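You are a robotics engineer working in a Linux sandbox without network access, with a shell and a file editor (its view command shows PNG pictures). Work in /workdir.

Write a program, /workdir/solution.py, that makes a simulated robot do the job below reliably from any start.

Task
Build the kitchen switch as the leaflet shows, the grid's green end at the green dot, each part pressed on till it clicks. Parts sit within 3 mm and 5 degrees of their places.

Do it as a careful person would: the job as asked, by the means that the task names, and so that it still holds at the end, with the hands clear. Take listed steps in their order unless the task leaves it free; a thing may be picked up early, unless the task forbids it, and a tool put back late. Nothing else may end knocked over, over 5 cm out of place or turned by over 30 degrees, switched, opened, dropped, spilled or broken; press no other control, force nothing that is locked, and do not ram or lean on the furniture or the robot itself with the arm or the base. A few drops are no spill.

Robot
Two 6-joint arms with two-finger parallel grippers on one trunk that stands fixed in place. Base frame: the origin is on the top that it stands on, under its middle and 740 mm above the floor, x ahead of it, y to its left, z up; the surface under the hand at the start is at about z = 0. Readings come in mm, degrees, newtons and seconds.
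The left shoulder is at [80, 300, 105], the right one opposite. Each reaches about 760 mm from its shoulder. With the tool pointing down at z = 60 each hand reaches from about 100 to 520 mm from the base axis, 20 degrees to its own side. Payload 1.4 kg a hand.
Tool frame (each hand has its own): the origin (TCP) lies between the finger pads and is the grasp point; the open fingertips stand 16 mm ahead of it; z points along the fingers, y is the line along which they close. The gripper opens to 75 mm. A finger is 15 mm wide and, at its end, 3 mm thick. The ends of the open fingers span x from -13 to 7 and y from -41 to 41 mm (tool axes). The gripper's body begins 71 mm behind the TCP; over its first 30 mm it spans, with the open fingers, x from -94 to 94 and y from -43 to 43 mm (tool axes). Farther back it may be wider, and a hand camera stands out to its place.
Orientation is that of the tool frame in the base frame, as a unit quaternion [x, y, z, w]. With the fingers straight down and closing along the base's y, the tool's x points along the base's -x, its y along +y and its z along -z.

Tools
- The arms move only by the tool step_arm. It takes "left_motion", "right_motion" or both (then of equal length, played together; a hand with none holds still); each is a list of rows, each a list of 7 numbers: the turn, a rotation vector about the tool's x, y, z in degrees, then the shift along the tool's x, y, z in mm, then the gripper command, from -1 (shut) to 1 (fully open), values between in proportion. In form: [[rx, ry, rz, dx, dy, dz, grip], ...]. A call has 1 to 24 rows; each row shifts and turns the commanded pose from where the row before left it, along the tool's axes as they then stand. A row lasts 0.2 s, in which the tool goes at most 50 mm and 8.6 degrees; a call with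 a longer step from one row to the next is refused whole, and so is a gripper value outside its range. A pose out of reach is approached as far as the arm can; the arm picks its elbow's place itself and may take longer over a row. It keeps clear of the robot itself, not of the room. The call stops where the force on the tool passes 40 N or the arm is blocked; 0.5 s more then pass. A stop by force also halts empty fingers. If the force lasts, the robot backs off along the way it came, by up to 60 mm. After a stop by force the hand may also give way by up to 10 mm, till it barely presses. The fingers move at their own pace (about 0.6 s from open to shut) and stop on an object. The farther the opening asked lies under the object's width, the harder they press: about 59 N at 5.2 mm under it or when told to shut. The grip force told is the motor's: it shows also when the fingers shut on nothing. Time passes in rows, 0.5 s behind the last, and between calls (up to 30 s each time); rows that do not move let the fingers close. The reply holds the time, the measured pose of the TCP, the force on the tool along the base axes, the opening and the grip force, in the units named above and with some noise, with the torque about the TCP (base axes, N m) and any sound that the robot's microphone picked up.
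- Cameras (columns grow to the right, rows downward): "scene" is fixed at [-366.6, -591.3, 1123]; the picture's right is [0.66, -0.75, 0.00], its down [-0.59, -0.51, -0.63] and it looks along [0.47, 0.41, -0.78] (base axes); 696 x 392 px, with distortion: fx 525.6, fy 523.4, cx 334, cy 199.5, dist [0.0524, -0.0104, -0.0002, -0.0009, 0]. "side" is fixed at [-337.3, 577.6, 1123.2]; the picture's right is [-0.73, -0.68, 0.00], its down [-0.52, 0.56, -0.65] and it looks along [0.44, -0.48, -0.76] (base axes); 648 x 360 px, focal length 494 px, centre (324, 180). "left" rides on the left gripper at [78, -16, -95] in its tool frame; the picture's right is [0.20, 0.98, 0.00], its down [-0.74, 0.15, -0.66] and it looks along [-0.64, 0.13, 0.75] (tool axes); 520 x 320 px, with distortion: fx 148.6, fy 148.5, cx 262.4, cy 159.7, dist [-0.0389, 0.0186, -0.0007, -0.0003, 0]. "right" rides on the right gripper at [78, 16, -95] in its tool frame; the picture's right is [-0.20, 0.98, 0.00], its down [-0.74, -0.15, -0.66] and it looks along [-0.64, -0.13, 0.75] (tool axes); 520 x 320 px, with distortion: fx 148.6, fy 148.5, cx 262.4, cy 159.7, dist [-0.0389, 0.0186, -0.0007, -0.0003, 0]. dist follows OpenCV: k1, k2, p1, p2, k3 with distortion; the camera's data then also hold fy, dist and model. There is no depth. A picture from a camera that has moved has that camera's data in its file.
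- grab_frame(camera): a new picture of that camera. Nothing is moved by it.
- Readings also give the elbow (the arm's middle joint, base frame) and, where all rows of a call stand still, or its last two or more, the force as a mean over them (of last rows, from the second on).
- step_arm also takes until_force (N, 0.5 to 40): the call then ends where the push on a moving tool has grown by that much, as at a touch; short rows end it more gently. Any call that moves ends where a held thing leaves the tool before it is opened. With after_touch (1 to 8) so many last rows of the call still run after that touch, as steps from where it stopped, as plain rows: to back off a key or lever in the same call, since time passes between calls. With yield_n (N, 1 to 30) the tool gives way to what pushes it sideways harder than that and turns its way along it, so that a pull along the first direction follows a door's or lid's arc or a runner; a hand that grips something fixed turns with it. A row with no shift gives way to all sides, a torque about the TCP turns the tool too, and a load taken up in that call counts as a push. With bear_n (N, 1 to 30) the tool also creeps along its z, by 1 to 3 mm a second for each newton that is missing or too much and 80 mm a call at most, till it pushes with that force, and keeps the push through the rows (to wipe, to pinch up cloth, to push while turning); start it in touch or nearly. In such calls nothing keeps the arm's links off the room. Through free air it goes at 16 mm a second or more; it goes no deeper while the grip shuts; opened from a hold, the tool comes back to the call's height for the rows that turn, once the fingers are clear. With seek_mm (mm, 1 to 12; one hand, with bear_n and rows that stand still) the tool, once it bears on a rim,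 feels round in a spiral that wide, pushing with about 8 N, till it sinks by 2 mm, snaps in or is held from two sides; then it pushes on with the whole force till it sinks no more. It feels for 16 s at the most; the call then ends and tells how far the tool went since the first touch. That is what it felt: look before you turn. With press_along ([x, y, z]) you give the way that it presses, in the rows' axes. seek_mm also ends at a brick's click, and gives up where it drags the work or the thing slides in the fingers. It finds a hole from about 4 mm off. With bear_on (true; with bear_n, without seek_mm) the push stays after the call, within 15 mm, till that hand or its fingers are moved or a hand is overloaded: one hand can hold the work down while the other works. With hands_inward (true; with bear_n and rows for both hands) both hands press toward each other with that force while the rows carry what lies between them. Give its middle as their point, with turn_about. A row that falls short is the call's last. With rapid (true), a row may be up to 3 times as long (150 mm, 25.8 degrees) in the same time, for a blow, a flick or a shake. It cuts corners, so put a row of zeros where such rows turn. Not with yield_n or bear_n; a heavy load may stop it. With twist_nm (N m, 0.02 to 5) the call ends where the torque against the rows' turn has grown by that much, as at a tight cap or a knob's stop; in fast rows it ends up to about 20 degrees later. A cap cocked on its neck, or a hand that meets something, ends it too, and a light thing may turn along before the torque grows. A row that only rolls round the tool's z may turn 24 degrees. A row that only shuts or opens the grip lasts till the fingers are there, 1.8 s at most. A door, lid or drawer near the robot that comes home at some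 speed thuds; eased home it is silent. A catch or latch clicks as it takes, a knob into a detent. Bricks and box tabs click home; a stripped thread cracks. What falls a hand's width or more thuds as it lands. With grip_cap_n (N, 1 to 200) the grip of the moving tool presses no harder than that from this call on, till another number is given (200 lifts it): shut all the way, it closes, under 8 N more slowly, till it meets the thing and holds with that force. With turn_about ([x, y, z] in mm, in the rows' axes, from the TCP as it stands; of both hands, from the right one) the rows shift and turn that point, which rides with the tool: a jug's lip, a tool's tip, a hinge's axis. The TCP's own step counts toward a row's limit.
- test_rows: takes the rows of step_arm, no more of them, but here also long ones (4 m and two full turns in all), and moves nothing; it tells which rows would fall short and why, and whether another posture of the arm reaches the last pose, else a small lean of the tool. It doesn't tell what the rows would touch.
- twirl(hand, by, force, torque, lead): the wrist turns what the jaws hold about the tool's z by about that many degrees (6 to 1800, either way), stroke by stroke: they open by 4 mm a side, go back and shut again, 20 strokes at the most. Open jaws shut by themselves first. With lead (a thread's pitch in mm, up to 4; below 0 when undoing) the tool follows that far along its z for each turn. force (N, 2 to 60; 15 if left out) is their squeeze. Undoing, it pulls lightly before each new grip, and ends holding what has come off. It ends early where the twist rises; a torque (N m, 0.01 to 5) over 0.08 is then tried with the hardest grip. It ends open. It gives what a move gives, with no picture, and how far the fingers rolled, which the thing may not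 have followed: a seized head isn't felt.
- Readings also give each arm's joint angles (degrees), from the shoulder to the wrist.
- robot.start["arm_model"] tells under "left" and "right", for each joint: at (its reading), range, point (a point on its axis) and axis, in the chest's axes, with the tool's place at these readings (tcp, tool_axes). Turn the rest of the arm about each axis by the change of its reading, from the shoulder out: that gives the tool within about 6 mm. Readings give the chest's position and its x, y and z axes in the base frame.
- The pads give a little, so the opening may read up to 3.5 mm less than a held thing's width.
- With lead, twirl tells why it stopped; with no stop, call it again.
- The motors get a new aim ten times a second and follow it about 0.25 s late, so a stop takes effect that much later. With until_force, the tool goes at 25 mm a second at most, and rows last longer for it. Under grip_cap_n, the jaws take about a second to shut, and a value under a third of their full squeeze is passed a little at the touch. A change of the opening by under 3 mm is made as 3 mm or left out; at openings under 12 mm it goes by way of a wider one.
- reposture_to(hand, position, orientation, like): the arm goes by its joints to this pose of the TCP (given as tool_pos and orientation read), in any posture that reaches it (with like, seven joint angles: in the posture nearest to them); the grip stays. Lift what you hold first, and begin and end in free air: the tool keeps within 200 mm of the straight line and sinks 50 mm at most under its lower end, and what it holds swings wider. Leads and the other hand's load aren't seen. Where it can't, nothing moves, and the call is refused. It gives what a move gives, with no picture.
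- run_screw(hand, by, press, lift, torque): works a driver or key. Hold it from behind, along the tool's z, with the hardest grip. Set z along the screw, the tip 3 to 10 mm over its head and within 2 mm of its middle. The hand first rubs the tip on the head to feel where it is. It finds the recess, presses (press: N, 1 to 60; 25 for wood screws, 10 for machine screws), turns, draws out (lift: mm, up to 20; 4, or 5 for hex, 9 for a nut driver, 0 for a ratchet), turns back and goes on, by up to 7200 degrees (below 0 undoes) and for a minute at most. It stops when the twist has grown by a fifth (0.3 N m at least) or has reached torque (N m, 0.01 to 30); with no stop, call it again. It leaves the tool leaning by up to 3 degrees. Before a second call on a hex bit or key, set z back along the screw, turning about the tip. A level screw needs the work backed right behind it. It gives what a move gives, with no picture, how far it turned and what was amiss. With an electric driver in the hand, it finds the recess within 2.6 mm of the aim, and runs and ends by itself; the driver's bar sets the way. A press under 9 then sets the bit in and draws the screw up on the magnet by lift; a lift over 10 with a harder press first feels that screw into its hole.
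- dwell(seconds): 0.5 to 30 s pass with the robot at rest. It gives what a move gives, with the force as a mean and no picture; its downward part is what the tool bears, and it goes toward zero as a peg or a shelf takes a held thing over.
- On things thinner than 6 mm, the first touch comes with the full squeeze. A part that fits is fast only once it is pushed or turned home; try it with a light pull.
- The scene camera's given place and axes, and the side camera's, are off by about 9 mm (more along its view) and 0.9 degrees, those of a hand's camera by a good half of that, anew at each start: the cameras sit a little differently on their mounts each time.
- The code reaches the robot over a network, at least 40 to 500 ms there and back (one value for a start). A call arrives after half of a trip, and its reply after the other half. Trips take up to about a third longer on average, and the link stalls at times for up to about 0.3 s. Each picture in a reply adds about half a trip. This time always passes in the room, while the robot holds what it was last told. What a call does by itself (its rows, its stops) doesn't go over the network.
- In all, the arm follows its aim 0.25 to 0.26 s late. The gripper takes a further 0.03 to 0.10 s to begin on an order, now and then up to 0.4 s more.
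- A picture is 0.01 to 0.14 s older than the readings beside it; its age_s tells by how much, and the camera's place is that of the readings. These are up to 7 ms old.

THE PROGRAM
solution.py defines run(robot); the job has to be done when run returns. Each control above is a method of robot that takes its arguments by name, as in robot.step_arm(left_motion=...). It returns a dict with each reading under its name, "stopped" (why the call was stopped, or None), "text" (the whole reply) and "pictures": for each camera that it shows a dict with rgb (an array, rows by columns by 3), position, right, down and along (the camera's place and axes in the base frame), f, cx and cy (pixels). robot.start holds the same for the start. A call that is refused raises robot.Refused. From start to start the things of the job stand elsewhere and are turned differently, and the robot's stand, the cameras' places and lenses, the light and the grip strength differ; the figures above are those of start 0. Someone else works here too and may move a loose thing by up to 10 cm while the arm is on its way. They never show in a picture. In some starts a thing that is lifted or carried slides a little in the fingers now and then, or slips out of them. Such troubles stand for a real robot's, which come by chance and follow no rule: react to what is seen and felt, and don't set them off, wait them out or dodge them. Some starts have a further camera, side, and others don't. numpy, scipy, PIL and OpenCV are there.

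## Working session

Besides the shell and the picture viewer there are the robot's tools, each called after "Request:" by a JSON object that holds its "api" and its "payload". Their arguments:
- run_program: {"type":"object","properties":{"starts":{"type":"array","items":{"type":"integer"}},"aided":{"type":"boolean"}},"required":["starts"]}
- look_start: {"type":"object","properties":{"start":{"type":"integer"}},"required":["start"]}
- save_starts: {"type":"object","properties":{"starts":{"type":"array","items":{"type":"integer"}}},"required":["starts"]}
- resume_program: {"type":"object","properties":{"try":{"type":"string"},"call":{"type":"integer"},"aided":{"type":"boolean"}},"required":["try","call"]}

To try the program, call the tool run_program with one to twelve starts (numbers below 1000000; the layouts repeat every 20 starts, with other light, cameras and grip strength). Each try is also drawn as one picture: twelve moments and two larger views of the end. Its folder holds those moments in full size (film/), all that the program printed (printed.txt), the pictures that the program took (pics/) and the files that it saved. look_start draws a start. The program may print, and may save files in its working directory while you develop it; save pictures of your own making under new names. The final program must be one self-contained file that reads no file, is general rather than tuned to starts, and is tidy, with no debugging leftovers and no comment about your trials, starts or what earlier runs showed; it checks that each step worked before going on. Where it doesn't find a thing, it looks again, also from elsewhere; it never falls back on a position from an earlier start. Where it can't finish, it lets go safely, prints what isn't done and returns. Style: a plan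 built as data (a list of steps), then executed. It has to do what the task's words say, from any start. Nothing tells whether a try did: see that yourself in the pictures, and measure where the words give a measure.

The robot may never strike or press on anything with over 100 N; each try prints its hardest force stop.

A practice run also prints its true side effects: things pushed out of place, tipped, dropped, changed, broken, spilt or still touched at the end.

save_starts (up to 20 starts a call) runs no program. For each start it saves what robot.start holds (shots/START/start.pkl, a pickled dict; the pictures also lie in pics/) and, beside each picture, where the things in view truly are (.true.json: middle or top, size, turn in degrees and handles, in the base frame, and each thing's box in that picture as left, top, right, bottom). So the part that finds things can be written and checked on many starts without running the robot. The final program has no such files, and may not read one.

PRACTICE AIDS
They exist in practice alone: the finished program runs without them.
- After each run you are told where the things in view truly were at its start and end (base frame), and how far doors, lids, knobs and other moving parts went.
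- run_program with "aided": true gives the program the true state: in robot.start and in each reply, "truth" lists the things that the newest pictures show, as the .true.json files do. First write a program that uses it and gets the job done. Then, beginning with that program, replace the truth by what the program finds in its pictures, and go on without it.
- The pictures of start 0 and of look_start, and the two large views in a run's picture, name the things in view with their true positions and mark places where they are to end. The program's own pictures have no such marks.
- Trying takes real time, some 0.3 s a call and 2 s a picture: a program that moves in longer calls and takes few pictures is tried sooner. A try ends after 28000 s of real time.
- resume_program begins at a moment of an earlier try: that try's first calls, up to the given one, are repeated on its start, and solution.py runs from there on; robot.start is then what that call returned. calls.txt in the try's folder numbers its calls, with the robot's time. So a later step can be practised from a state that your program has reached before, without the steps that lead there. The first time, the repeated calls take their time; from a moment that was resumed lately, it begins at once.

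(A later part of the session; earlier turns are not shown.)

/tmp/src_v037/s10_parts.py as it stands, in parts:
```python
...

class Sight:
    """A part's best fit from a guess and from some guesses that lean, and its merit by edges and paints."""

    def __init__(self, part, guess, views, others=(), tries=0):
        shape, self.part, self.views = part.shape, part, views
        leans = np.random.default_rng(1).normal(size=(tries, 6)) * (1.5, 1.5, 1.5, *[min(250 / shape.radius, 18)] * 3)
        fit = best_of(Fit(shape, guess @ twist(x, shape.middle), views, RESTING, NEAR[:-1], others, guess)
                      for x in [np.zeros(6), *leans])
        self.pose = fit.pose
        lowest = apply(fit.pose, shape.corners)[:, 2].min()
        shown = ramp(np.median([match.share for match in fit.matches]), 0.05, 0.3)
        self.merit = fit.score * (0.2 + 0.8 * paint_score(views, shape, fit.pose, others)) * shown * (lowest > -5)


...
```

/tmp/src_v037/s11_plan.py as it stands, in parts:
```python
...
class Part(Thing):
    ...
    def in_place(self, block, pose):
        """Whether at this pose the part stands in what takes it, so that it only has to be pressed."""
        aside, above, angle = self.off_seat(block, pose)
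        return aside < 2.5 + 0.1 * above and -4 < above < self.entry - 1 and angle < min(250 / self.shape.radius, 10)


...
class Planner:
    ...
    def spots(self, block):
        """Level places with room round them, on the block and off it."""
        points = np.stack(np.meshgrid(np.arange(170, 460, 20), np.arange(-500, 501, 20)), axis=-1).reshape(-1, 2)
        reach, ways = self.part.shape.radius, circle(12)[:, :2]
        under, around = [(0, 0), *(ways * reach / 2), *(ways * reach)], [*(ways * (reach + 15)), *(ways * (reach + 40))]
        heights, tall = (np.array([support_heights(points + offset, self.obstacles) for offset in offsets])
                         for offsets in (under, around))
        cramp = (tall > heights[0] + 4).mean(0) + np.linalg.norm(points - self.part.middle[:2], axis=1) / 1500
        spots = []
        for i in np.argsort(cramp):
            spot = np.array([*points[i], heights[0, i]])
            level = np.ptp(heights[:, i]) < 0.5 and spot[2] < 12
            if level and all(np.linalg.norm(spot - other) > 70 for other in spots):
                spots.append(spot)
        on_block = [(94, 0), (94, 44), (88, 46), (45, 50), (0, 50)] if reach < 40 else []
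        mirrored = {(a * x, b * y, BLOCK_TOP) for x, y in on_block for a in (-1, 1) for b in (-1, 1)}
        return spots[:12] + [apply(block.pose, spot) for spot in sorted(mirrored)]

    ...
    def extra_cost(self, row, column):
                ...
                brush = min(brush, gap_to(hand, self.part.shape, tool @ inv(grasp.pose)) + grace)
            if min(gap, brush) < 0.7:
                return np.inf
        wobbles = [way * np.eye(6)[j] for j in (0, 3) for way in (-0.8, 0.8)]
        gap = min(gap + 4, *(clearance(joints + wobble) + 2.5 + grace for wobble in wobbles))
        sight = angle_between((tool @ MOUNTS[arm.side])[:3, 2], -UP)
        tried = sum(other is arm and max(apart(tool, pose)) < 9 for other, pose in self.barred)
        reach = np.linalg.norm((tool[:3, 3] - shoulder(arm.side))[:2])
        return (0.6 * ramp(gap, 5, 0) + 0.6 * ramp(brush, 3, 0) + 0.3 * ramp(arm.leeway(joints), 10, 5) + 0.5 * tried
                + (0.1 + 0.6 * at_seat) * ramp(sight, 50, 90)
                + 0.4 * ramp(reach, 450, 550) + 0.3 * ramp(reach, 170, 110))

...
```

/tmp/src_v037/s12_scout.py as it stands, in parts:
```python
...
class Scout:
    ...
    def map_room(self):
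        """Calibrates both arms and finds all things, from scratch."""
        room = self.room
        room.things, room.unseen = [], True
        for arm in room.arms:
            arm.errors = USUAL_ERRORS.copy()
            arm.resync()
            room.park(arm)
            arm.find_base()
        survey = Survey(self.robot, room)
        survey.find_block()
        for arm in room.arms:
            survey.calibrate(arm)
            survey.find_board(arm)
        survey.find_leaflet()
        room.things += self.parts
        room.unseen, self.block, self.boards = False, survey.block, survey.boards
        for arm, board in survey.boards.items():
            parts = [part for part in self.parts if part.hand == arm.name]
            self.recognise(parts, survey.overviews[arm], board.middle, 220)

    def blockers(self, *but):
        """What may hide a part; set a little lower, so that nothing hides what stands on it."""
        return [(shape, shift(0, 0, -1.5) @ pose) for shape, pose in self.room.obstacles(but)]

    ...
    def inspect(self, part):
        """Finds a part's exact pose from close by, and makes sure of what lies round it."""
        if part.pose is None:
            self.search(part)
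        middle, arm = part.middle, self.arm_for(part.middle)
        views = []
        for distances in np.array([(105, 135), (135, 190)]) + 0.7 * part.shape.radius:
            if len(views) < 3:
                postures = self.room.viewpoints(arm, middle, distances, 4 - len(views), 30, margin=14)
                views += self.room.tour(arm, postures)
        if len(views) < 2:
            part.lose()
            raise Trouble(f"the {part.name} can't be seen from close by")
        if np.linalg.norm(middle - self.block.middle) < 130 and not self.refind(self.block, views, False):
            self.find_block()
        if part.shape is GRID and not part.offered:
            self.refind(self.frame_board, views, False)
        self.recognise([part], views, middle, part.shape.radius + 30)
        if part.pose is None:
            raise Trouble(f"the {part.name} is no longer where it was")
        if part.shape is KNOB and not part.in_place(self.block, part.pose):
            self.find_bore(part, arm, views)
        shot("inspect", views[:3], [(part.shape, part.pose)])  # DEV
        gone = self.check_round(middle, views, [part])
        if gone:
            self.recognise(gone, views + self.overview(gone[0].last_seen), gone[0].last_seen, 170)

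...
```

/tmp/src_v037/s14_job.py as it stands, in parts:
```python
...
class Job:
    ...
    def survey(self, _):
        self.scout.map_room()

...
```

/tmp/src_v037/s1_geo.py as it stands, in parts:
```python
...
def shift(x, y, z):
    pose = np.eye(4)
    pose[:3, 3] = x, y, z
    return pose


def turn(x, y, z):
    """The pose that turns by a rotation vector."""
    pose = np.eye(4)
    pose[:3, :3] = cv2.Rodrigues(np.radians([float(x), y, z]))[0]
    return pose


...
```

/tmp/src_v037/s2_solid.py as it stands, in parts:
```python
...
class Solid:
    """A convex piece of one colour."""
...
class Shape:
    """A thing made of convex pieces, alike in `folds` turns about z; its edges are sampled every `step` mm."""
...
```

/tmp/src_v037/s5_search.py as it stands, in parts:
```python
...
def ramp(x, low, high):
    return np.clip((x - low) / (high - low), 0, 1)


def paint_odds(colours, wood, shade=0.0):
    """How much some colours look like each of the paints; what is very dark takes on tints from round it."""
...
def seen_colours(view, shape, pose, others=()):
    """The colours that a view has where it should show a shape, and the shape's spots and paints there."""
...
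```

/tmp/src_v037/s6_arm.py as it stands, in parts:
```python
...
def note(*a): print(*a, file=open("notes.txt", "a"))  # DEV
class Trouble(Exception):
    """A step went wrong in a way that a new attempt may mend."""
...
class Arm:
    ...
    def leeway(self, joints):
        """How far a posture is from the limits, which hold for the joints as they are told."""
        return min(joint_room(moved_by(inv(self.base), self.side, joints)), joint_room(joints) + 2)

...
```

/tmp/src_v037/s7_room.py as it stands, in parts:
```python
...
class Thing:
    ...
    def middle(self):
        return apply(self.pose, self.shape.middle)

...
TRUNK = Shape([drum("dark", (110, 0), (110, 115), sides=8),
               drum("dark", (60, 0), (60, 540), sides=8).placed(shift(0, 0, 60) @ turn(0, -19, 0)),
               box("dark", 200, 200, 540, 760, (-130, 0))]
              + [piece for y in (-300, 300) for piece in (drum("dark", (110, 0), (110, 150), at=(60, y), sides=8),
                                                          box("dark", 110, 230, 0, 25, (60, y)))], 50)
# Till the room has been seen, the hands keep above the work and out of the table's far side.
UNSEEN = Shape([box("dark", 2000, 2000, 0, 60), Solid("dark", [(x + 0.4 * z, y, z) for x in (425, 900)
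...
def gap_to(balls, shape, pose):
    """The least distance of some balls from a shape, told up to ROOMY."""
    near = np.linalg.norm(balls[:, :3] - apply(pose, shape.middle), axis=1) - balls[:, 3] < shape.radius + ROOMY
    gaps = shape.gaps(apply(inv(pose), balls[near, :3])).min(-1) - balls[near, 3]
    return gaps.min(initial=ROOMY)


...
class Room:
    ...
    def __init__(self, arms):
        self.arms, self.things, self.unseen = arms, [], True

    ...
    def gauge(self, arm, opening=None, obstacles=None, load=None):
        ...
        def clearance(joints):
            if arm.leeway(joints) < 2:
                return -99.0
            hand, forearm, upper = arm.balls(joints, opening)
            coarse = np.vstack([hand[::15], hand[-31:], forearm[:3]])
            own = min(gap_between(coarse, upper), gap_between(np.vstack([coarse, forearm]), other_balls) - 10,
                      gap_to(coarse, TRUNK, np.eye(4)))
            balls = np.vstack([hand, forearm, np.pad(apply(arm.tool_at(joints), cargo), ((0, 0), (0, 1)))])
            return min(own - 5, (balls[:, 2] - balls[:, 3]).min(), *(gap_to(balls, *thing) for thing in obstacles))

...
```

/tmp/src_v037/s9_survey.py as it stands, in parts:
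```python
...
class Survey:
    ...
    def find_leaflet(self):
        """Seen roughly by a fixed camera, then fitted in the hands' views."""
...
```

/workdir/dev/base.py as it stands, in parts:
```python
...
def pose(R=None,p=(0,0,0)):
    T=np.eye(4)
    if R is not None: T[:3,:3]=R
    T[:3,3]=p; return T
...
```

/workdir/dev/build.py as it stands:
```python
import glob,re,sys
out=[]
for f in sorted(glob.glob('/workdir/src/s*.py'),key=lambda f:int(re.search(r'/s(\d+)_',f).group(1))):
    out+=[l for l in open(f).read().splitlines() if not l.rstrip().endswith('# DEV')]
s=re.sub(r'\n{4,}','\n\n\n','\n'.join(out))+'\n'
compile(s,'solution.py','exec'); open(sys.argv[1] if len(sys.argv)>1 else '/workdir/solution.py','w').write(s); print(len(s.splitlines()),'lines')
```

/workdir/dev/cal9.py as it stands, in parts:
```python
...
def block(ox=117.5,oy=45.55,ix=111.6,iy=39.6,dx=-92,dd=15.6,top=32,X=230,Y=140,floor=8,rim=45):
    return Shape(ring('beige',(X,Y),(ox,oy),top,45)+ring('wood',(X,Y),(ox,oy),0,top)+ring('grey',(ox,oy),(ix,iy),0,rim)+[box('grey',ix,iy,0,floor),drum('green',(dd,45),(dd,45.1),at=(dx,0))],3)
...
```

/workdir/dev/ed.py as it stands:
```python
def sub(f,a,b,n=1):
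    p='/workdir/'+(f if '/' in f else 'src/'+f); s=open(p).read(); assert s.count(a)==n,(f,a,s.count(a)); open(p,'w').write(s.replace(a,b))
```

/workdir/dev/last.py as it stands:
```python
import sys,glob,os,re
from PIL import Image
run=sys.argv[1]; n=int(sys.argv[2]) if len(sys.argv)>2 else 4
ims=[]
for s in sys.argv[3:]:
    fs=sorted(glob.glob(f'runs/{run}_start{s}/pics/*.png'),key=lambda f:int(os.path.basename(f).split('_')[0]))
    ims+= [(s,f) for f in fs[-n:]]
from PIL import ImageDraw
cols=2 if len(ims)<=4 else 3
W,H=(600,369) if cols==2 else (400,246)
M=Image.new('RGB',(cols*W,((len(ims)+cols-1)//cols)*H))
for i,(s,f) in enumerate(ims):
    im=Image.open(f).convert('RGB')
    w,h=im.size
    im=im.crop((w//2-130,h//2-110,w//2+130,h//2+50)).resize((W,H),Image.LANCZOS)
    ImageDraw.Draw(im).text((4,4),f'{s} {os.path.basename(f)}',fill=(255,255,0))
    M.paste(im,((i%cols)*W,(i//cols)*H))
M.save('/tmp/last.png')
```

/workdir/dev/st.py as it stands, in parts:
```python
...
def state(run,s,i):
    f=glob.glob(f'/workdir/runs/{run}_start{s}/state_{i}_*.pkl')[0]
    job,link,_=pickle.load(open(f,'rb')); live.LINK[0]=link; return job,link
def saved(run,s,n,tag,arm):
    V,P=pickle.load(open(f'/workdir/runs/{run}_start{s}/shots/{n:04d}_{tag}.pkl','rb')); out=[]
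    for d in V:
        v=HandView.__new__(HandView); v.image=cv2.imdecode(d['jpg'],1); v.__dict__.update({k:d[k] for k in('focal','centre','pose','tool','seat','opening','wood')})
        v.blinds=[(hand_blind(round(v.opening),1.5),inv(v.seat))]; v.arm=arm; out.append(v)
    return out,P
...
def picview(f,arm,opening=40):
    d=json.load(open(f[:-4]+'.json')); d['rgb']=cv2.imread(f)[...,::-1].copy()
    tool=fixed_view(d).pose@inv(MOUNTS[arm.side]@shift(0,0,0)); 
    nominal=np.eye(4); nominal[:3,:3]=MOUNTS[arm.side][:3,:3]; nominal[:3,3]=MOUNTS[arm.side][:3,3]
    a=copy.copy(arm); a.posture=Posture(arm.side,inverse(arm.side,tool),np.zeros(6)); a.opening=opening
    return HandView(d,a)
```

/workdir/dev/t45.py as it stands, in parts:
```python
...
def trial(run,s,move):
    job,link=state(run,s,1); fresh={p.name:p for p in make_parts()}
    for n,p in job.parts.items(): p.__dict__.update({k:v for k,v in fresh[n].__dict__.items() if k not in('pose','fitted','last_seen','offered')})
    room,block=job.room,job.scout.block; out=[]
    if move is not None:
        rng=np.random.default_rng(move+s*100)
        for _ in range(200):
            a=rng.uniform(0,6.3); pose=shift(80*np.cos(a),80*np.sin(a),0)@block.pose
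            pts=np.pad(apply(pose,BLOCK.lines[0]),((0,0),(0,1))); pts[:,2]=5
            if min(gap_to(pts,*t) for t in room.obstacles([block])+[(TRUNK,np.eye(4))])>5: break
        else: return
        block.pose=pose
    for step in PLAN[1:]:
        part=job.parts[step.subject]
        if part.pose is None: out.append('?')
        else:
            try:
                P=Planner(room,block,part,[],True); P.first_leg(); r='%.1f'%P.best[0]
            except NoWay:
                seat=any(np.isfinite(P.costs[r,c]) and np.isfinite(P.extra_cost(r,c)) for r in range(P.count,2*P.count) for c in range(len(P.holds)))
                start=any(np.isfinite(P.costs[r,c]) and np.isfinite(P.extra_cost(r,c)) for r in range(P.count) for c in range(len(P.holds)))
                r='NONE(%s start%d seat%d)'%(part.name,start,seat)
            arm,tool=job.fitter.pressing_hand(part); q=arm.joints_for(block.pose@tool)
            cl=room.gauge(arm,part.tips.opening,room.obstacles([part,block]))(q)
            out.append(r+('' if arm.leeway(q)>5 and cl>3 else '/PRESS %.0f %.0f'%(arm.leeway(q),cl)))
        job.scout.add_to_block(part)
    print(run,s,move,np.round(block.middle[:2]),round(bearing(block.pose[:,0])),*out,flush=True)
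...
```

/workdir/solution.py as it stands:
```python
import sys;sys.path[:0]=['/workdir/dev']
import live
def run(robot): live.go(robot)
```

```bash
cd /workdir; python3 - <<'EOF'
import sys;sys.path[:0]=['dev']
from ed import sub
sub('s10_parts.py','''class Sight:
''','''def greenness(views, shape, pose, others):
    """How green the views are where a shape at a pose has its green mark."""
    odds = []
    for view in views:
        colours, _, paints = seen_colours(view, shape, pose, others)
        odds.extend(paint_odds(colours[paints == "green"], view.wood)[PAINTS.index("green")])
    return sum(odds) / (len(odds) + 5)


def find_green_end(thing, views, others=()):
    """Settles which way round the block or the grid is, whose ends differ only by a green mark."""
    poses = [thing.pose, thing.pose @ turn(0, 0, 180)]
    this_end, other_end = (greenness(views, thing.shape, pose, others) for pose in poses)
    note("  green", thing.name, "%.2f %.2f" % (this_end, other_end))  # DEV
    if abs(this_end - other_end) < 0.15:
        raise Trouble(f"the {thing.name}'s green mark isn't seen")
    thing.pose = poses[int(other_end > this_end)]


class Sight:
''')
sub('s12_scout.py','''        survey.find_leaflet()
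''','''        survey.find_leaflet()
        find_green_end(survey.block, survey.calibration.views)
''')
sub('s12_scout.py','''        room.unseen, self.block, self.boards = False, survey.block, survey.boards
''','''        room.midline = np.mean([board.middle[1] for board in survey.boards.values()])
        room.unseen, self.block, self.boards = False, survey.block, survey.boards
''')
sub('s12_scout.py','''        if part.shape is KNOB and not part.in_place(self.block, part.pose):
''','''        if part.shape is GRID:
            find_green_end(part, views, self.blockers(part))
        if part.shape is KNOB and not part.in_place(self.block, part.pose):
''')
sub('s7_room.py','''box("dark", 110, 230, 0, 25, (60, y)))], 50)
''','''box("dark", 110, 230, 0, 42, (60, y)))], 50)
# To both sides of the work's midline the table ends, and higher furniture may stand there.
WORK_HALF_WIDTH = 480
BESIDE = Shape([Solid("dark", [(x, side * y, z) for x in (-300, 900)
                               for y, z in ((580, 0), (580, 55), (720, 200), (1200, 200), (1200, 0))])
                for side in (-1, 1)], 50)
''')
sub('s7_room.py','''self.arms, self.things, self.unseen = arms, [], True''','''self.arms, self.things, self.unseen, self.midline = arms, [], True, 0.0''')
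sub('s7_room.py','''gap_to(coarse, TRUNK, np.eye(4)))''','''gap_to(coarse, TRUNK, np.eye(4)), gap_to(coarse, BESIDE, shift(0, self.midline, 0)))''')
sub('s11_plan.py','''axis=-1).reshape(-1, 2)
        reach, ways''','''axis=-1).reshape(-1, 2)
        points = points[np.abs(points[:, 1] - self.room.midline) < WORK_HALF_WIDTH]
        reach, ways''')
sub('s11_plan.py','''+ 0.3 * ramp(arm.leeway(joints), 10, 5) + 0.5 * tried
                + (0.1 + 0.6 * at_seat) * ramp(sight, 50, 90)
''','''+ 0.3 * ramp(arm.leeway(joints), 10, 5)
                + 0.5 * tried ** 2 + (0.1 + 0.6 * at_seat) * ramp(sight, 50, 90)
''')
EOF
sed -i 's/^    room,block=job.room,job.scout.block; out=\[\]/    room,block=job.room,job.scout.block; out=[]; room.midline=np.mean([b.middle[1] for b in job.scout.boards.values()])/' dev/t45.py
cat > dev/t52.py <<'EOF'
from st import *
for m in list(sys.modules.values()):
    if getattr(m,'note',None) is live.note: m.note=lambda *a:None
k=int(sys.argv[1])
for d in sorted(glob.glob('/workdir/runs/0[23]*_start*'))[k::2]:
    run,s=d.split('/')[3].split('_start')
    f1=glob.glob(d+'/state_1_*'); f2=glob.glob(d+'/state_2_*')
    if run<'028' or not f1 or not f2: continue
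    job,link=state(run,s,1); n1=link.n; n2=int(f2[0].split('_')[-1][:-4]); block=job.scout.block
    arms={a.name:a for a in job.room.arms}
    fs=sorted([f for f in glob.glob(d+'/pics/*.png') if f.endswith(('left.png','right.png'))],key=lambda f:int(f.split('/')[-1].split('_')[0]))
    fs=[f for f in fs if 0<int(f.split('/')[-1].split('_')[0])<=n1]
    V=[]
    for f in fs[-44:]:
        try: V.append(picview(f,arms[f.split('_')[-1][:-4]],75))
        except Exception as e: pass
    out=['%.2f/%.2f'%tuple(greenness(V,BLOCK,p,()) for p in(block.pose,block.pose@turn(0,0,180))),'grid']
    for f in sorted(glob.glob(d+'/shots/*_inspect.pkl')):
        n=int(f.split('/')[-1][:4])
        if n1<n<=n2:
            W,P=saved(run,s,n,'inspect',arms['left']); o=job.scout.blockers(job.parts['grid'])
            out.append('%.2f/%.2f'%tuple(greenness(W,GRID,p,o) for p in(P[0],P[0]@turn(0,0,180))))
    print(run,s,*out,flush=True)
EOF
cd dev; (python3 t52.py 0 > /tmp/g0.txt 2>&1 & python3 t52.py 1 > /tmp/g1.txt 2>&1; wait); sort /tmp/g0.txt /tmp/g1.txt | cut -c1-100
```

```text
028 0 0.57/0.00 grid 0.76/0.00 0.88/0.00
028 13 0.74/0.00 grid 0.87/0.00 0.93/0.00 0.93/0.00 0.88/0.00
028 18 0.43/0.00 grid 0.90/0.00 0.92/0.00
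028 4 0.27/0.00 grid 0.90/0.00 0.95/0.00
028 5 0.24/0.00 grid 0.91/0.00 0.94/0.00 0.93/0.00
028 6 0.14/0.00 grid 0.96/0.00 0.92/0.00 0.88/0.00
028 9 0.54/0.00 grid 0.82/0.00 0.92/0.00
029 11 0.00/0.41 grid 0.91/0.00 0.93/0.00
029 14 0.24/0.00 grid 0.90/0.00 0.95/0.00
029 15 0.50/0.00 grid 0.90/0.00 0.94/0.00
029 16 0.02/0.00 grid 0.89/0.00 0.95/0.00
029 17 0.36/0.00 grid 0.94/0.00 0.87/0.00 0.92/0.00
029 19 0.51/0.00 grid 0.92/0.00 0.95/0.00 0.94/0.00
029 5 0.22/0.00 grid 0.92/0.00 0.92/0.00
031 20 0.44/0.00 grid 0.88/0.00 0.89/0.00
031 22 0.11/0.00 grid 0.62/0.00 0.92/0.00
031 30 0.31/0.00 grid 0.95/0.00 0.90/0.00 0.91/0.00
031 33 0.49/0.00 grid 0.92/0.00 0.94/0.00 0.92/0.00
031 34 0.17/0.00 grid 0.93/0.00 0.93/0.00
031 35 0.44/0.00 grid 0.91/0.00 0.89/0.00
031 36 0.10/0.00 grid 0.91/0.00 0.93/0.00
031 39 0.46/0.00 grid 0.93/0.00 0.72/0.00 0.94/0.00 0.93/0.00
035 21 0.13/0.00 grid 0.76/0.00 0.91/0.00
035 23 0.17/0.00 grid 0.94/0.00 0.90/0.00
035 24 0.19/0.00 grid 0.79/0.00 0.91/0.00
035 26 0.16/0.00 grid 0.94/0.00 0.94/0.00 0.89/0.00
035 27 0.17/0.00 grid 0.93/0.00 0.86/0.00 0.81/0.00
035 28 0.38/0.00 grid 0.93/0.00 0.92/0.00
035 29 0.69/0.00 grid 0.81/0.00 0.94/0.00
035 32 0.66/0.00 grid 0.89/0.00 0.85/0.00
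038 44 0.27/0.00 grid 0.89/0.00 0.93/0.00
038 47 0.21/0.00 grid 0.93/0.00 0.89/0.00 0.86/0.00
038 50 0.40/0.00 grid 0.95/0.00 0.90/0.00 0.94/0.00
038 51 0.00/0.33 grid 0.94/0.00 0.89/0.00
038 52 0.67/0.00 grid 0.88/0.00 0.93/0.00
038 53 0.50/0.00 grid 0.92/0.00 0.92/0.00 0.92/0.00
038 57 0.34/0.00 grid 0.92/0.00 0.91/0.00 0.92/0.00
038 58 0.45/0.00 grid 0.83/0.00 0.87/0.00
```

```bash
cd /workdir; sed -i 's/a.posture=Posture(arm.side,inverse(arm.side,tool),np.zeros(6))/a.posture=Posture(arm.side,inverse(arm.side,arm.base@tool),np.zeros(6))/' dev/st.py; cd dev; (python3 t52.py 0 > /tmp/g0.txt 2>&1 & python3 t52.py 1 > /tmp/g1.txt 2>&1; wait); sort /tmp/g0.txt /tmp/g1.txt | cut -d' ' -f1-3 | paste - - - -; (python3 t45.py 0 "[None]" > /tmp/p0.txt 2>&1 & python3 t45.py 1 "[None]" > /tmp/p1.txt 2>&1; wait); cat /tmp/p0.txt /tmp/p1.txt
```

```text
028 0 0.85/0.00	028 13 0.83/0.00	028 18 0.81/0.00	028 4 0.85/0.00
028 5 0.84/0.00	028 6 0.71/0.00	028 9 0.80/0.00	029 11 0.00/0.86
029 14 0.75/0.00	029 15 0.77/0.00	029 16 0.71/0.00	029 17 0.81/0.00
029 19 0.87/0.00	029 5 0.80/0.00	031 20 0.83/0.00	031 22 0.81/0.00
031 30 0.76/0.00	031 33 0.76/0.00	031 34 0.81/0.00	031 35 0.73/0.00
031 36 0.64/0.00	031 39 0.81/0.00	035 21 0.80/0.00	035 23 0.72/0.00
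035 24 0.82/0.00	035 26 0.75/0.00	035 27 0.76/0.00	035 28 0.78/0.00
035 29 0.85/0.00	035 32 0.88/0.00	038 44 0.85/0.00	038 47 0.78/0.00
038 50 0.90/0.00	038 51 0.00/0.78	038 52 0.86/0.00	038 53 0.77/0.00
038 57 0.74/0.00	038 58 0.75/0.00		
031 20 None [295. -37.] -43 1.2 3.3 2.2 3.1 3.1 1.0 NONE(fuse carrier start0 seat1) 1.1
031 22 None [345. 111.] -9 1.1 2.4 4.0 3.7 3.9 1.0 3.3 1.3
038 44 None [230.  35.] 5 1.1 3.1 4.0 3.4 2.3 1.0 2.2 1.0
035 26 None [ 249. -115.] -31 1.2 ? 3.5 3.1 ? 1.2 3.2 1.3
035 28 None [300. -17.] 170 1.2 3.2 3.2 3.6 3.0 1.0 4.1 1.1
038 50 None [345. -73.] 38 2.7 4.6 3.1 3.1 3.1 2.6 4.2 1.1
038 52 None [257.  60.] -79 1.2 3.8 3.6 3.4 4.5 1.0 3.6 3.8
031 34 None [258. -56.] -6 1.2 3.5 2.6 2.2 2.1 1.0 3.4 1.0
031 36 None [346.  -4.] 172 1.8 4.0 2.3 3.1 3.2 1.0 2.1 1.0
038 58 None [235.  20.] 144 1.1 ? ? 3.5 3.8 1.3 2.2 1.1
035 21 None [244. -82.] 154 1.2 3.8 2.5 2.5 3.6 1.2 3.1 1.2
035 23 None [244.  12.] -180 1.2 ? 3.8 3.9 3.4 1.7 3.1 1.1
029 5 None [252.  80.] -166 1.1 3.0 3.3 3.9 2.7 1.0 NONE(fuse carrier start0 seat1) 1.1
038 47 None [248. -32.] -45 1.7 3.2 3.8 2.5 2.2 1.2 2.2 2.2
035 29 None [236. -79.] -38 1.2 2.1 3.4 3.4 3.1 1.2 2.1 1.0
038 51 None [250. -36.] 167 1.1 3.2 3.2 4.1 3.1 1.0 3.2 1.0
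038 53 None [258.  47.] -164 1.1 3.3 3.5 3.2 4.0 1.0 3.8 2.3
031 35 None [299.  58.] -89 1.4 3.7 3.8 4.7 3.9 1.2 3.5 1.2
038 57 None [245. -31.] 164 2.4 2.2 1.0 3.2 3.1 1.1 3.4 1.0
031 39 None [310.  70.] -90 2.9 3.3 3.3 3.3 3.6 1.0 5.0 1.2
```

```bash
cd /workdir; python3 dev/build.py; python3 dev/unused.py solution.py; awk 'length>120' solution.py | wc -l; python3 -c "import solution; print('ok')"; cp solution.py dev/v039.py
```

```text
2394 lines
unused []
undefined ['sides', 'trouble']
no doc ['clearance']
twice []
0
ok
```

Request:
{"api": "run_program", "payload": {"starts": [71,78,73,66,64,65,60,74]}}

```text
start 71: the program ran to its end; ended at 1630 s after 646 calls; force stops 0; side effects: none; picture: runs/039_start71/film.png
truly, at the start (base frame, mm): switch mounting block middle [251.0, -36.0, 23.0], turned -13.0 degrees; switch grid middle [402.0, 144.0, 18.0], turned 77.0 degrees; dimmer module middle [304.0, -220.0, 21.0], turned -163.0 degrees; black switch module middle [309.0, -388.0, 20.0], turned 125.0 degrees; red switch module middle [227.0, -322.0, 20.0], turned 179.0 degrees; fuse module middle [391.0, -305.0, 20.0], turned -44.0 degrees; switch cover plate middle [261.0, 239.0, 16.0], turned -32.0 degrees; fuse carrier middle [438.0, -249.0, 16.0], turned -87.0 degrees; dimmer knob middle [327.0, -288.0, 17.0], turned -134.0 degrees; switch module board middle [336.0, -303.0, 13.0], turned -94.0 degrees; switch frame board middle [339.0, 220.0, 9.0], turned -107.0 degrees; switch leaflet middle [594.0, -29.0, 133.0], turned -91.0 degrees
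truly, at the end (base frame, mm): switch mounting block middle [251.0, -36.0, 23.0], turned -13.0 degrees; switch grid middle [251.0, -36.0, 47.0], turned -13.0 degrees; dimmer module middle [215.0, -28.0, 53.0], turned 167.0 degrees; black switch module middle [239.0, -34.0, 49.0], turned 167.0 degrees; red switch module middle [263.0, -39.0, 49.0], turned 167.0 degrees; fuse module middle [287.0, -44.0, 48.0], turned 167.0 degrees; switch cover plate middle [251.0, -36.0, 52.0], turned -13.0 degrees; fuse carrier middle [286.0, -45.0, 64.0], turned 168.0 degrees; dimmer knob middle [215.0, -28.0, 74.0], turned 137.0 degrees; switch module board middle [336.0, -303.0, 13.0], turned -94.0 degrees; switch frame board middle [339.0, 220.0, 9.0], turned -107.0 degrees
Done.

start 78: the program ran to its end; ended at 1463 s after 620 calls; force stops 0; side effects: none; picture: runs/039_start78/film.png
truly, at the start (base frame, mm): switch mounting block middle [236.0, 19.0, 23.0], turned 144.0 degrees; switch grid middle [388.0, 218.0, 19.0], turned 157.0 degrees; dimmer module middle [415.0, -337.0, 19.0], turned -76.0 degrees; black switch module middle [434.0, -262.0, 20.0], turned 46.0 degrees; red switch module middle [319.0, -147.0, 20.0], turned -164.0 degrees; fuse module middle [327.0, -287.0, 20.0], turned 112.0 degrees; switch cover plate middle [243.0, 266.0, 16.0], turned -89.0 degrees; fuse carrier middle [259.0, -181.0, 16.0], turned -26.0 degrees; dimmer knob middle [439.0, -172.0, 17.0], turned 171.0 degrees; switch frame board middle [336.0, 288.0, 9.0], turned -98.0 degrees; switch module board middle [330.0, -230.0, 13.0], turned -90.0 degrees; switch leaflet middle [576.0, 38.0, 133.0], turned -90.0 degrees
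truly, at the end (base frame, mm): switch mounting block middle [236.0, 19.0, 23.0], turned 144.0 degrees; switch grid middle [236.0, 19.0, 47.0], turned 144.0 degrees; dimmer module middle [265.0, -2.0, 53.0], turned 144.0 degrees; black switch module middle [246.0, 12.0, 49.0], turned -36.0 degrees; red switch module middle [226.0, 27.0, 49.0], turned -36.0 degrees; fuse module middle [206.0, 41.0, 48.0], turned -36.0 degrees; switch cover plate middle [236.0, 19.0, 52.0], turned -36.0 degrees; fuse carrier middle [206.0, 41.0, 64.0], turned -36.0 degrees; dimmer knob middle [265.0, -2.0, 74.0], turned -169.0 degrees; switch frame board middle [336.0, 288.0, 9.0], turned -98.0 degrees; switch module board middle [330.0, -230.0, 13.0], turned -90.0 degrees
Done.

start 73: the program ran to its end; ended at 2003 s after 812 calls; force stops 0; side effects: none; picture: runs/039_start73/film.png
truly, at the start (base frame, mm): switch mounting block middle [258.0, 47.0, 23.0], turned -164.0 degrees; switch grid middle [396.0, 324.0, 19.0], turned -96.0 degrees; dimmer module middle [313.0, -242.0, 21.0], turned 28.0 degrees; black switch module middle [237.0, -107.0, 20.0], turned -92.0 degrees; red switch module middle [315.0, -181.0, 20.0], turned -66.0 degrees; fuse module middle [416.0, -294.0, 16.0], turned -87.0 degrees; switch cover plate middle [265.0, 348.0, 16.0], turned -13.0 degrees; fuse carrier middle [240.0, -153.0, 16.0], turned 7.0 degrees; dimmer knob middle [368.0, -68.0, 10.0], turned -171.0 degrees; switch frame board middle [346.0, 330.0, 9.0], turned -96.0 degrees; switch module board middle [320.0, -185.0, 13.0], turned -87.0 degrees; switch leaflet middle [603.0, 123.0, 133.0], turned -91.0 degrees
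truly, at the end (base frame, mm): switch mounting block middle [257.0, 47.0, 23.0], turned -164.0 degrees; switch grid middle [257.0, 47.0, 47.0], turned -164.0 degrees; dimmer module middle [293.0, 57.0, 53.0], turned -164.0 degrees; black switch module middle [269.0, 51.0, 49.0], turned 16.0 degrees; red switch module middle [246.0, 44.0, 49.0], turned -164.0 degrees; fuse module middle [222.0, 37.0, 48.0], turned -165.0 degrees; switch cover plate middle [257.0, 47.0, 52.0], turned -164.0 degrees; fuse carrier middle [222.0, 38.0, 64.0], turned -165.0 degrees; dimmer knob middle [293.0, 57.0, 74.0], turned -121.0 degrees; switch frame board middle [344.0, 330.0, 9.0], turned -96.0 degrees; switch module board middle [320.0, -185.0, 13.0], turned -87.0 degrees; switch leaflet middle [603.0, 123.0, 133.0], turned -91.0 degrees
Done.

start 66: the program ran to its end; ended at 1986 s after 862 calls; force stops 0; side effects: none; picture: runs/039_start66/film.png
truly, at the start (base frame, mm): switch mounting block middle [249.0, -115.0, 23.0], turned -30.0 degrees; switch grid middle [364.0, 132.0, 19.0], turned -94.0 degrees; dimmer module middle [341.0, -484.0, 19.0], turned -104.0 degrees; black switch module middle [299.0, -399.0, 20.0], turned 134.0 degrees; red switch module middle [373.0, -295.0, 20.0], turned 110.0 degrees; fuse module middle [412.0, -486.0, 17.0], turned -78.0 degrees; switch cover plate middle [279.0, 222.0, 16.0], turned 92.0 degrees; fuse carrier middle [420.0, -405.0, 16.0], turned 101.0 degrees; dimmer knob middle [225.0, -257.0, 10.0], turned -178.0 degrees; switch module board middle [319.0, -377.0, 13.0], turned -89.0 degrees; switch leaflet middle [583.0, -222.0, 133.0], turned -93.0 degrees; switch frame board middle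 [314.0, 135.0, 9.0], turned -94.0 degrees
truly, at the end (base frame, mm): switch mounting block middle [249.0, -115.0, 23.0], turned -30.0 degrees; switch grid middle [249.0, -115.0, 47.0], turned -30.0 degrees; dimmer module middle [217.0, -97.0, 53.0], turned 150.0 degrees; black switch module middle [238.0, -109.0, 49.0], turned -31.0 degrees; red switch module middle [260.0, -121.0, 49.0], turned 150.0 degrees; fuse module middle [281.0, -134.0, 48.0], turned -30.0 degrees; switch cover plate middle [249.0, -115.0, 52.0], turned 150.0 degrees; dimmer knob middle [217.0, -97.0, 75.0], turned -99.0 degrees; switch module board middle [319.0, -377.0, 13.0], turned -89.0 degrees; switch frame board middle [308.0, 136.0, 9.0], turned -94.0 degrees; switch leaflet middle [583.0, -222.0, 133.0], turned -93.0 degrees
fit dimmer: the dimmer is no longer where it was
fit dimmer: the dimmer slipped out of the fingers
Done.

start 64: the program ran to its end; ended at 1704 s after 691 calls; force stops 0; side effects: none; picture: runs/039_start64/film.png
truly, at the start (base frame, mm): switch mounting block middle [230.0, 36.0, 23.0], turned 5.0 degrees; switch grid middle [394.0, 260.0, 14.0], turned -96.0 degrees; dimmer module middle [236.0, -208.0, 21.0], turned 144.0 degrees; black switch module middle [425.0, -105.0, 20.0], turned 150.0 degrees; red switch module middle [373.0, -278.0, 17.0], turned -78.0 degrees; fuse module middle [263.0, -112.0, 20.0], turned 0.0 degrees; switch cover plate middle [270.0, 403.0, 16.0], turned 121.0 degrees; fuse carrier middle [393.0, -165.0, 16.0], turned 77.0 degrees; dimmer knob middle [439.0, -204.0, 17.0], turned 83.0 degrees; switch frame board middle [340.0, 356.0, 9.0], turned -88.0 degrees; switch module board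 middle [335.0, -168.0, 13.0], turned -86.0 degrees; switch leaflet middle [586.0, 52.0, 133.0], turned -93.0 degrees
truly, at the end (base frame, mm): switch mounting block middle [230.0, 36.0, 23.0], turned 5.0 degrees; switch grid middle [230.0, 36.0, 47.0], turned 5.0 degrees; dimmer module middle [194.0, 32.0, 53.0], turned -175.0 degrees; black switch module middle [218.0, 35.0, 49.0], turned -175.0 degrees; red switch module middle [242.0, 37.0, 49.0], turned -175.0 degrees; fuse module middle [267.0, 39.0, 48.0], turned -175.0 degrees; switch cover plate middle [230.0, 36.0, 52.0], turned 5.0 degrees; fuse carrier middle [267.0, 39.0, 64.0], turned -175.0 degrees; dimmer knob middle [194.0, 32.0, 74.0], turned 170.0 degrees; switch frame board middle [340.0, 356.0, 9.0], turned -87.0 degrees; switch module board middle [335.0, -168.0, 13.0], turned -86.0 degrees
Done.

start 65: the program ran to its end; ended at 1780 s after 726 calls; force stops 0; side effects: none; picture: runs/039_start65/film.png
truly, at the start (base frame, mm): switch mounting block middle [252.0, 80.0, 23.0], turned -166.0 degrees; switch grid middle [374.0, 393.0, 16.0], turned -131.0 degrees; dimmer module middle [338.0, -160.0, 21.0], turned -104.0 degrees; black switch module middle [428.0, -278.0, 20.0], turned 0.0 degrees; red switch module middle [309.0, -91.0, 20.0], turned -157.0 degrees; fuse module middle [274.0, -294.0, 16.0], turned -90.0 degrees; switch cover plate middle [225.0, 313.0, 16.0], turned -132.0 degrees; fuse carrier middle [369.0, -197.0, 16.0], turned 61.0 degrees; dimmer knob middle [436.0, -119.0, 17.0], turned -139.0 degrees; switch frame board middle [318.0, 371.0, 9.0], turned -77.0 degrees; switch module board middle [330.0, -180.0, 13.0], turned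 -90.0 degrees; switch leaflet middle [601.0, -10.0, 133.0], turned -91.0 degrees
truly, at the end (base frame, mm): switch mounting block middle [252.0, 80.0, 23.0], turned -166.0 degrees; switch grid middle [252.0, 80.0, 47.0], turned -166.0 degrees; dimmer module middle [288.0, 89.0, 53.0], turned -166.0 degrees; black switch module middle [264.0, 83.0, 49.0], turned -166.0 degrees; red switch module middle [240.0, 77.0, 49.0], turned -166.0 degrees; fuse module middle [216.0, 71.0, 48.0], turned -166.0 degrees; switch cover plate middle [252.0, 80.0, 52.0], turned -166.0 degrees; fuse carrier middle [216.0, 71.0, 64.0], turned -166.0 degrees; dimmer knob middle [288.0, 89.0, 75.0], turned -107.0 degrees; switch frame board middle [318.0, 371.0, 9.0], turned -77.0 degrees; switch module board middle [321.0, -173.0, 13.0], turned -90.0 degrees
fit cover: the cover doesn't go in
Done.

start 60: the program ran to its end; ended at 1610 s after 683 calls; force stops 0; side effects: none; picture: runs/039_start60/film.png
truly, at the start (base frame, mm): switch mounting block middle [295.0, -37.0, 23.0], turned -43.0 degrees; switch grid middle [424.0, 296.0, 17.0], turned -108.0 degrees; dimmer module middle [266.0, -375.0, 21.0], turned 112.0 degrees; black switch module middle [319.0, -360.0, 20.0], turned -7.0 degrees; red switch module middle [227.0, -316.0, 20.0], turned -164.0 degrees; fuse module middle [436.0, -293.0, 20.0], turned -44.0 degrees; switch cover plate middle [263.0, 181.0, 16.0], turned -4.0 degrees; fuse carrier middle [418.0, -340.0, 16.0], turned -111.0 degrees; dimmer knob middle [397.0, -390.0, 12.0], turned -150.0 degrees; switch module board middle [330.0, -280.0, 13.0], turned -90.0 degrees; switch frame board middle [340.0, 233.0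, 9.0], turned -87.0 degrees; switch leaflet middle [583.0, -17.0, 133.0], turned -91.0 degrees
truly, at the end (base frame, mm): switch mounting block middle [295.0, -37.0, 23.0], turned -43.0 degrees; switch grid middle [295.0, -37.0, 47.0], turned -42.0 degrees; dimmer module middle [268.0, -12.0, 53.0], turned 138.0 degrees; black switch module middle [286.0, -29.0, 49.0], turned -42.0 degrees; red switch module middle [304.0, -45.0, 49.0], turned 137.0 degrees; fuse module middle [322.0, -62.0, 48.0], turned 138.0 degrees; switch cover plate middle [295.0, -37.0, 52.0], turned -43.0 degrees; fuse carrier middle [322.0, -62.0, 64.0], turned 138.0 degrees; dimmer knob middle [268.0, -12.0, 74.0], turned 101.0 degrees; switch module board middle [330.0, -280.0, 13.0], turned -90.0 degrees; switch frame board middle [340.0, 233.0, 9.0], turned -87.0 degrees
Done.

start 74: the program ran to its end; ended at 1548 s after 641 calls; force stops 0; side effects: none; picture: runs/039_start74/film.png
truly, at the start (base frame, mm): switch mounting block middle [258.0, -55.0, 23.0], turned -6.0 degrees; switch grid middle [346.0, 244.0, 18.0], turned -119.0 degrees; dimmer module middle [253.0, -326.0, 21.0], turned -115.0 degrees; black switch module middle [354.0, -344.0, 20.0], turned -92.0 degrees; red switch module middle [276.0, -430.0, 20.0], turned 36.0 degrees; fuse module middle [266.0, -231.0, 18.0], turned 103.0 degrees; switch cover plate middle [185.0, 181.0, 16.0], turned 179.0 degrees; fuse carrier middle [201.0, -362.0, 16.0], turned -171.0 degrees; dimmer knob middle [358.0, -426.0, 17.0], turned -119.0 degrees; switch frame board middle [268.0, 179.0, 9.0], turned -86.0 degrees; switch module board middle [273.0, -339.0, 13.0], turned -85.0 degrees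; switch leaflet middle [530.0, -121.0, 133.0], turned -92.0 degrees
truly, at the end (base frame, mm): switch mounting block middle [258.0, -55.0, 23.0], turned -6.0 degrees; switch grid middle [258.0, -55.0, 47.0], turned -5.0 degrees; dimmer module middle [222.0, -51.0, 53.0], turned 174.0 degrees; black switch module middle [246.0, -54.0, 49.0], turned 174.0 degrees; red switch module middle [271.0, -56.0, 49.0], turned 174.0 degrees; fuse module middle [295.0, -58.0, 48.0], turned 175.0 degrees; switch cover plate middle [258.0, -55.0, 52.0], turned 175.0 degrees; fuse carrier middle [295.0, -58.0, 64.0], turned 174.0 degrees; dimmer knob middle [222.0, -51.0, 74.0], turned -16.0 degrees; switch module board middle [273.0, -339.0, 13.0], turned -85.0 degrees; switch frame board middle [268.0, 179.0, 9.0], turned -86.0 degrees; switch leaflet middle [530.0, -121.0, 133.0], turned -92.0 degrees
Done.
```

```bash
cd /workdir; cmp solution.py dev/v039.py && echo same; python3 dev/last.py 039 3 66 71
```

```text
same
```

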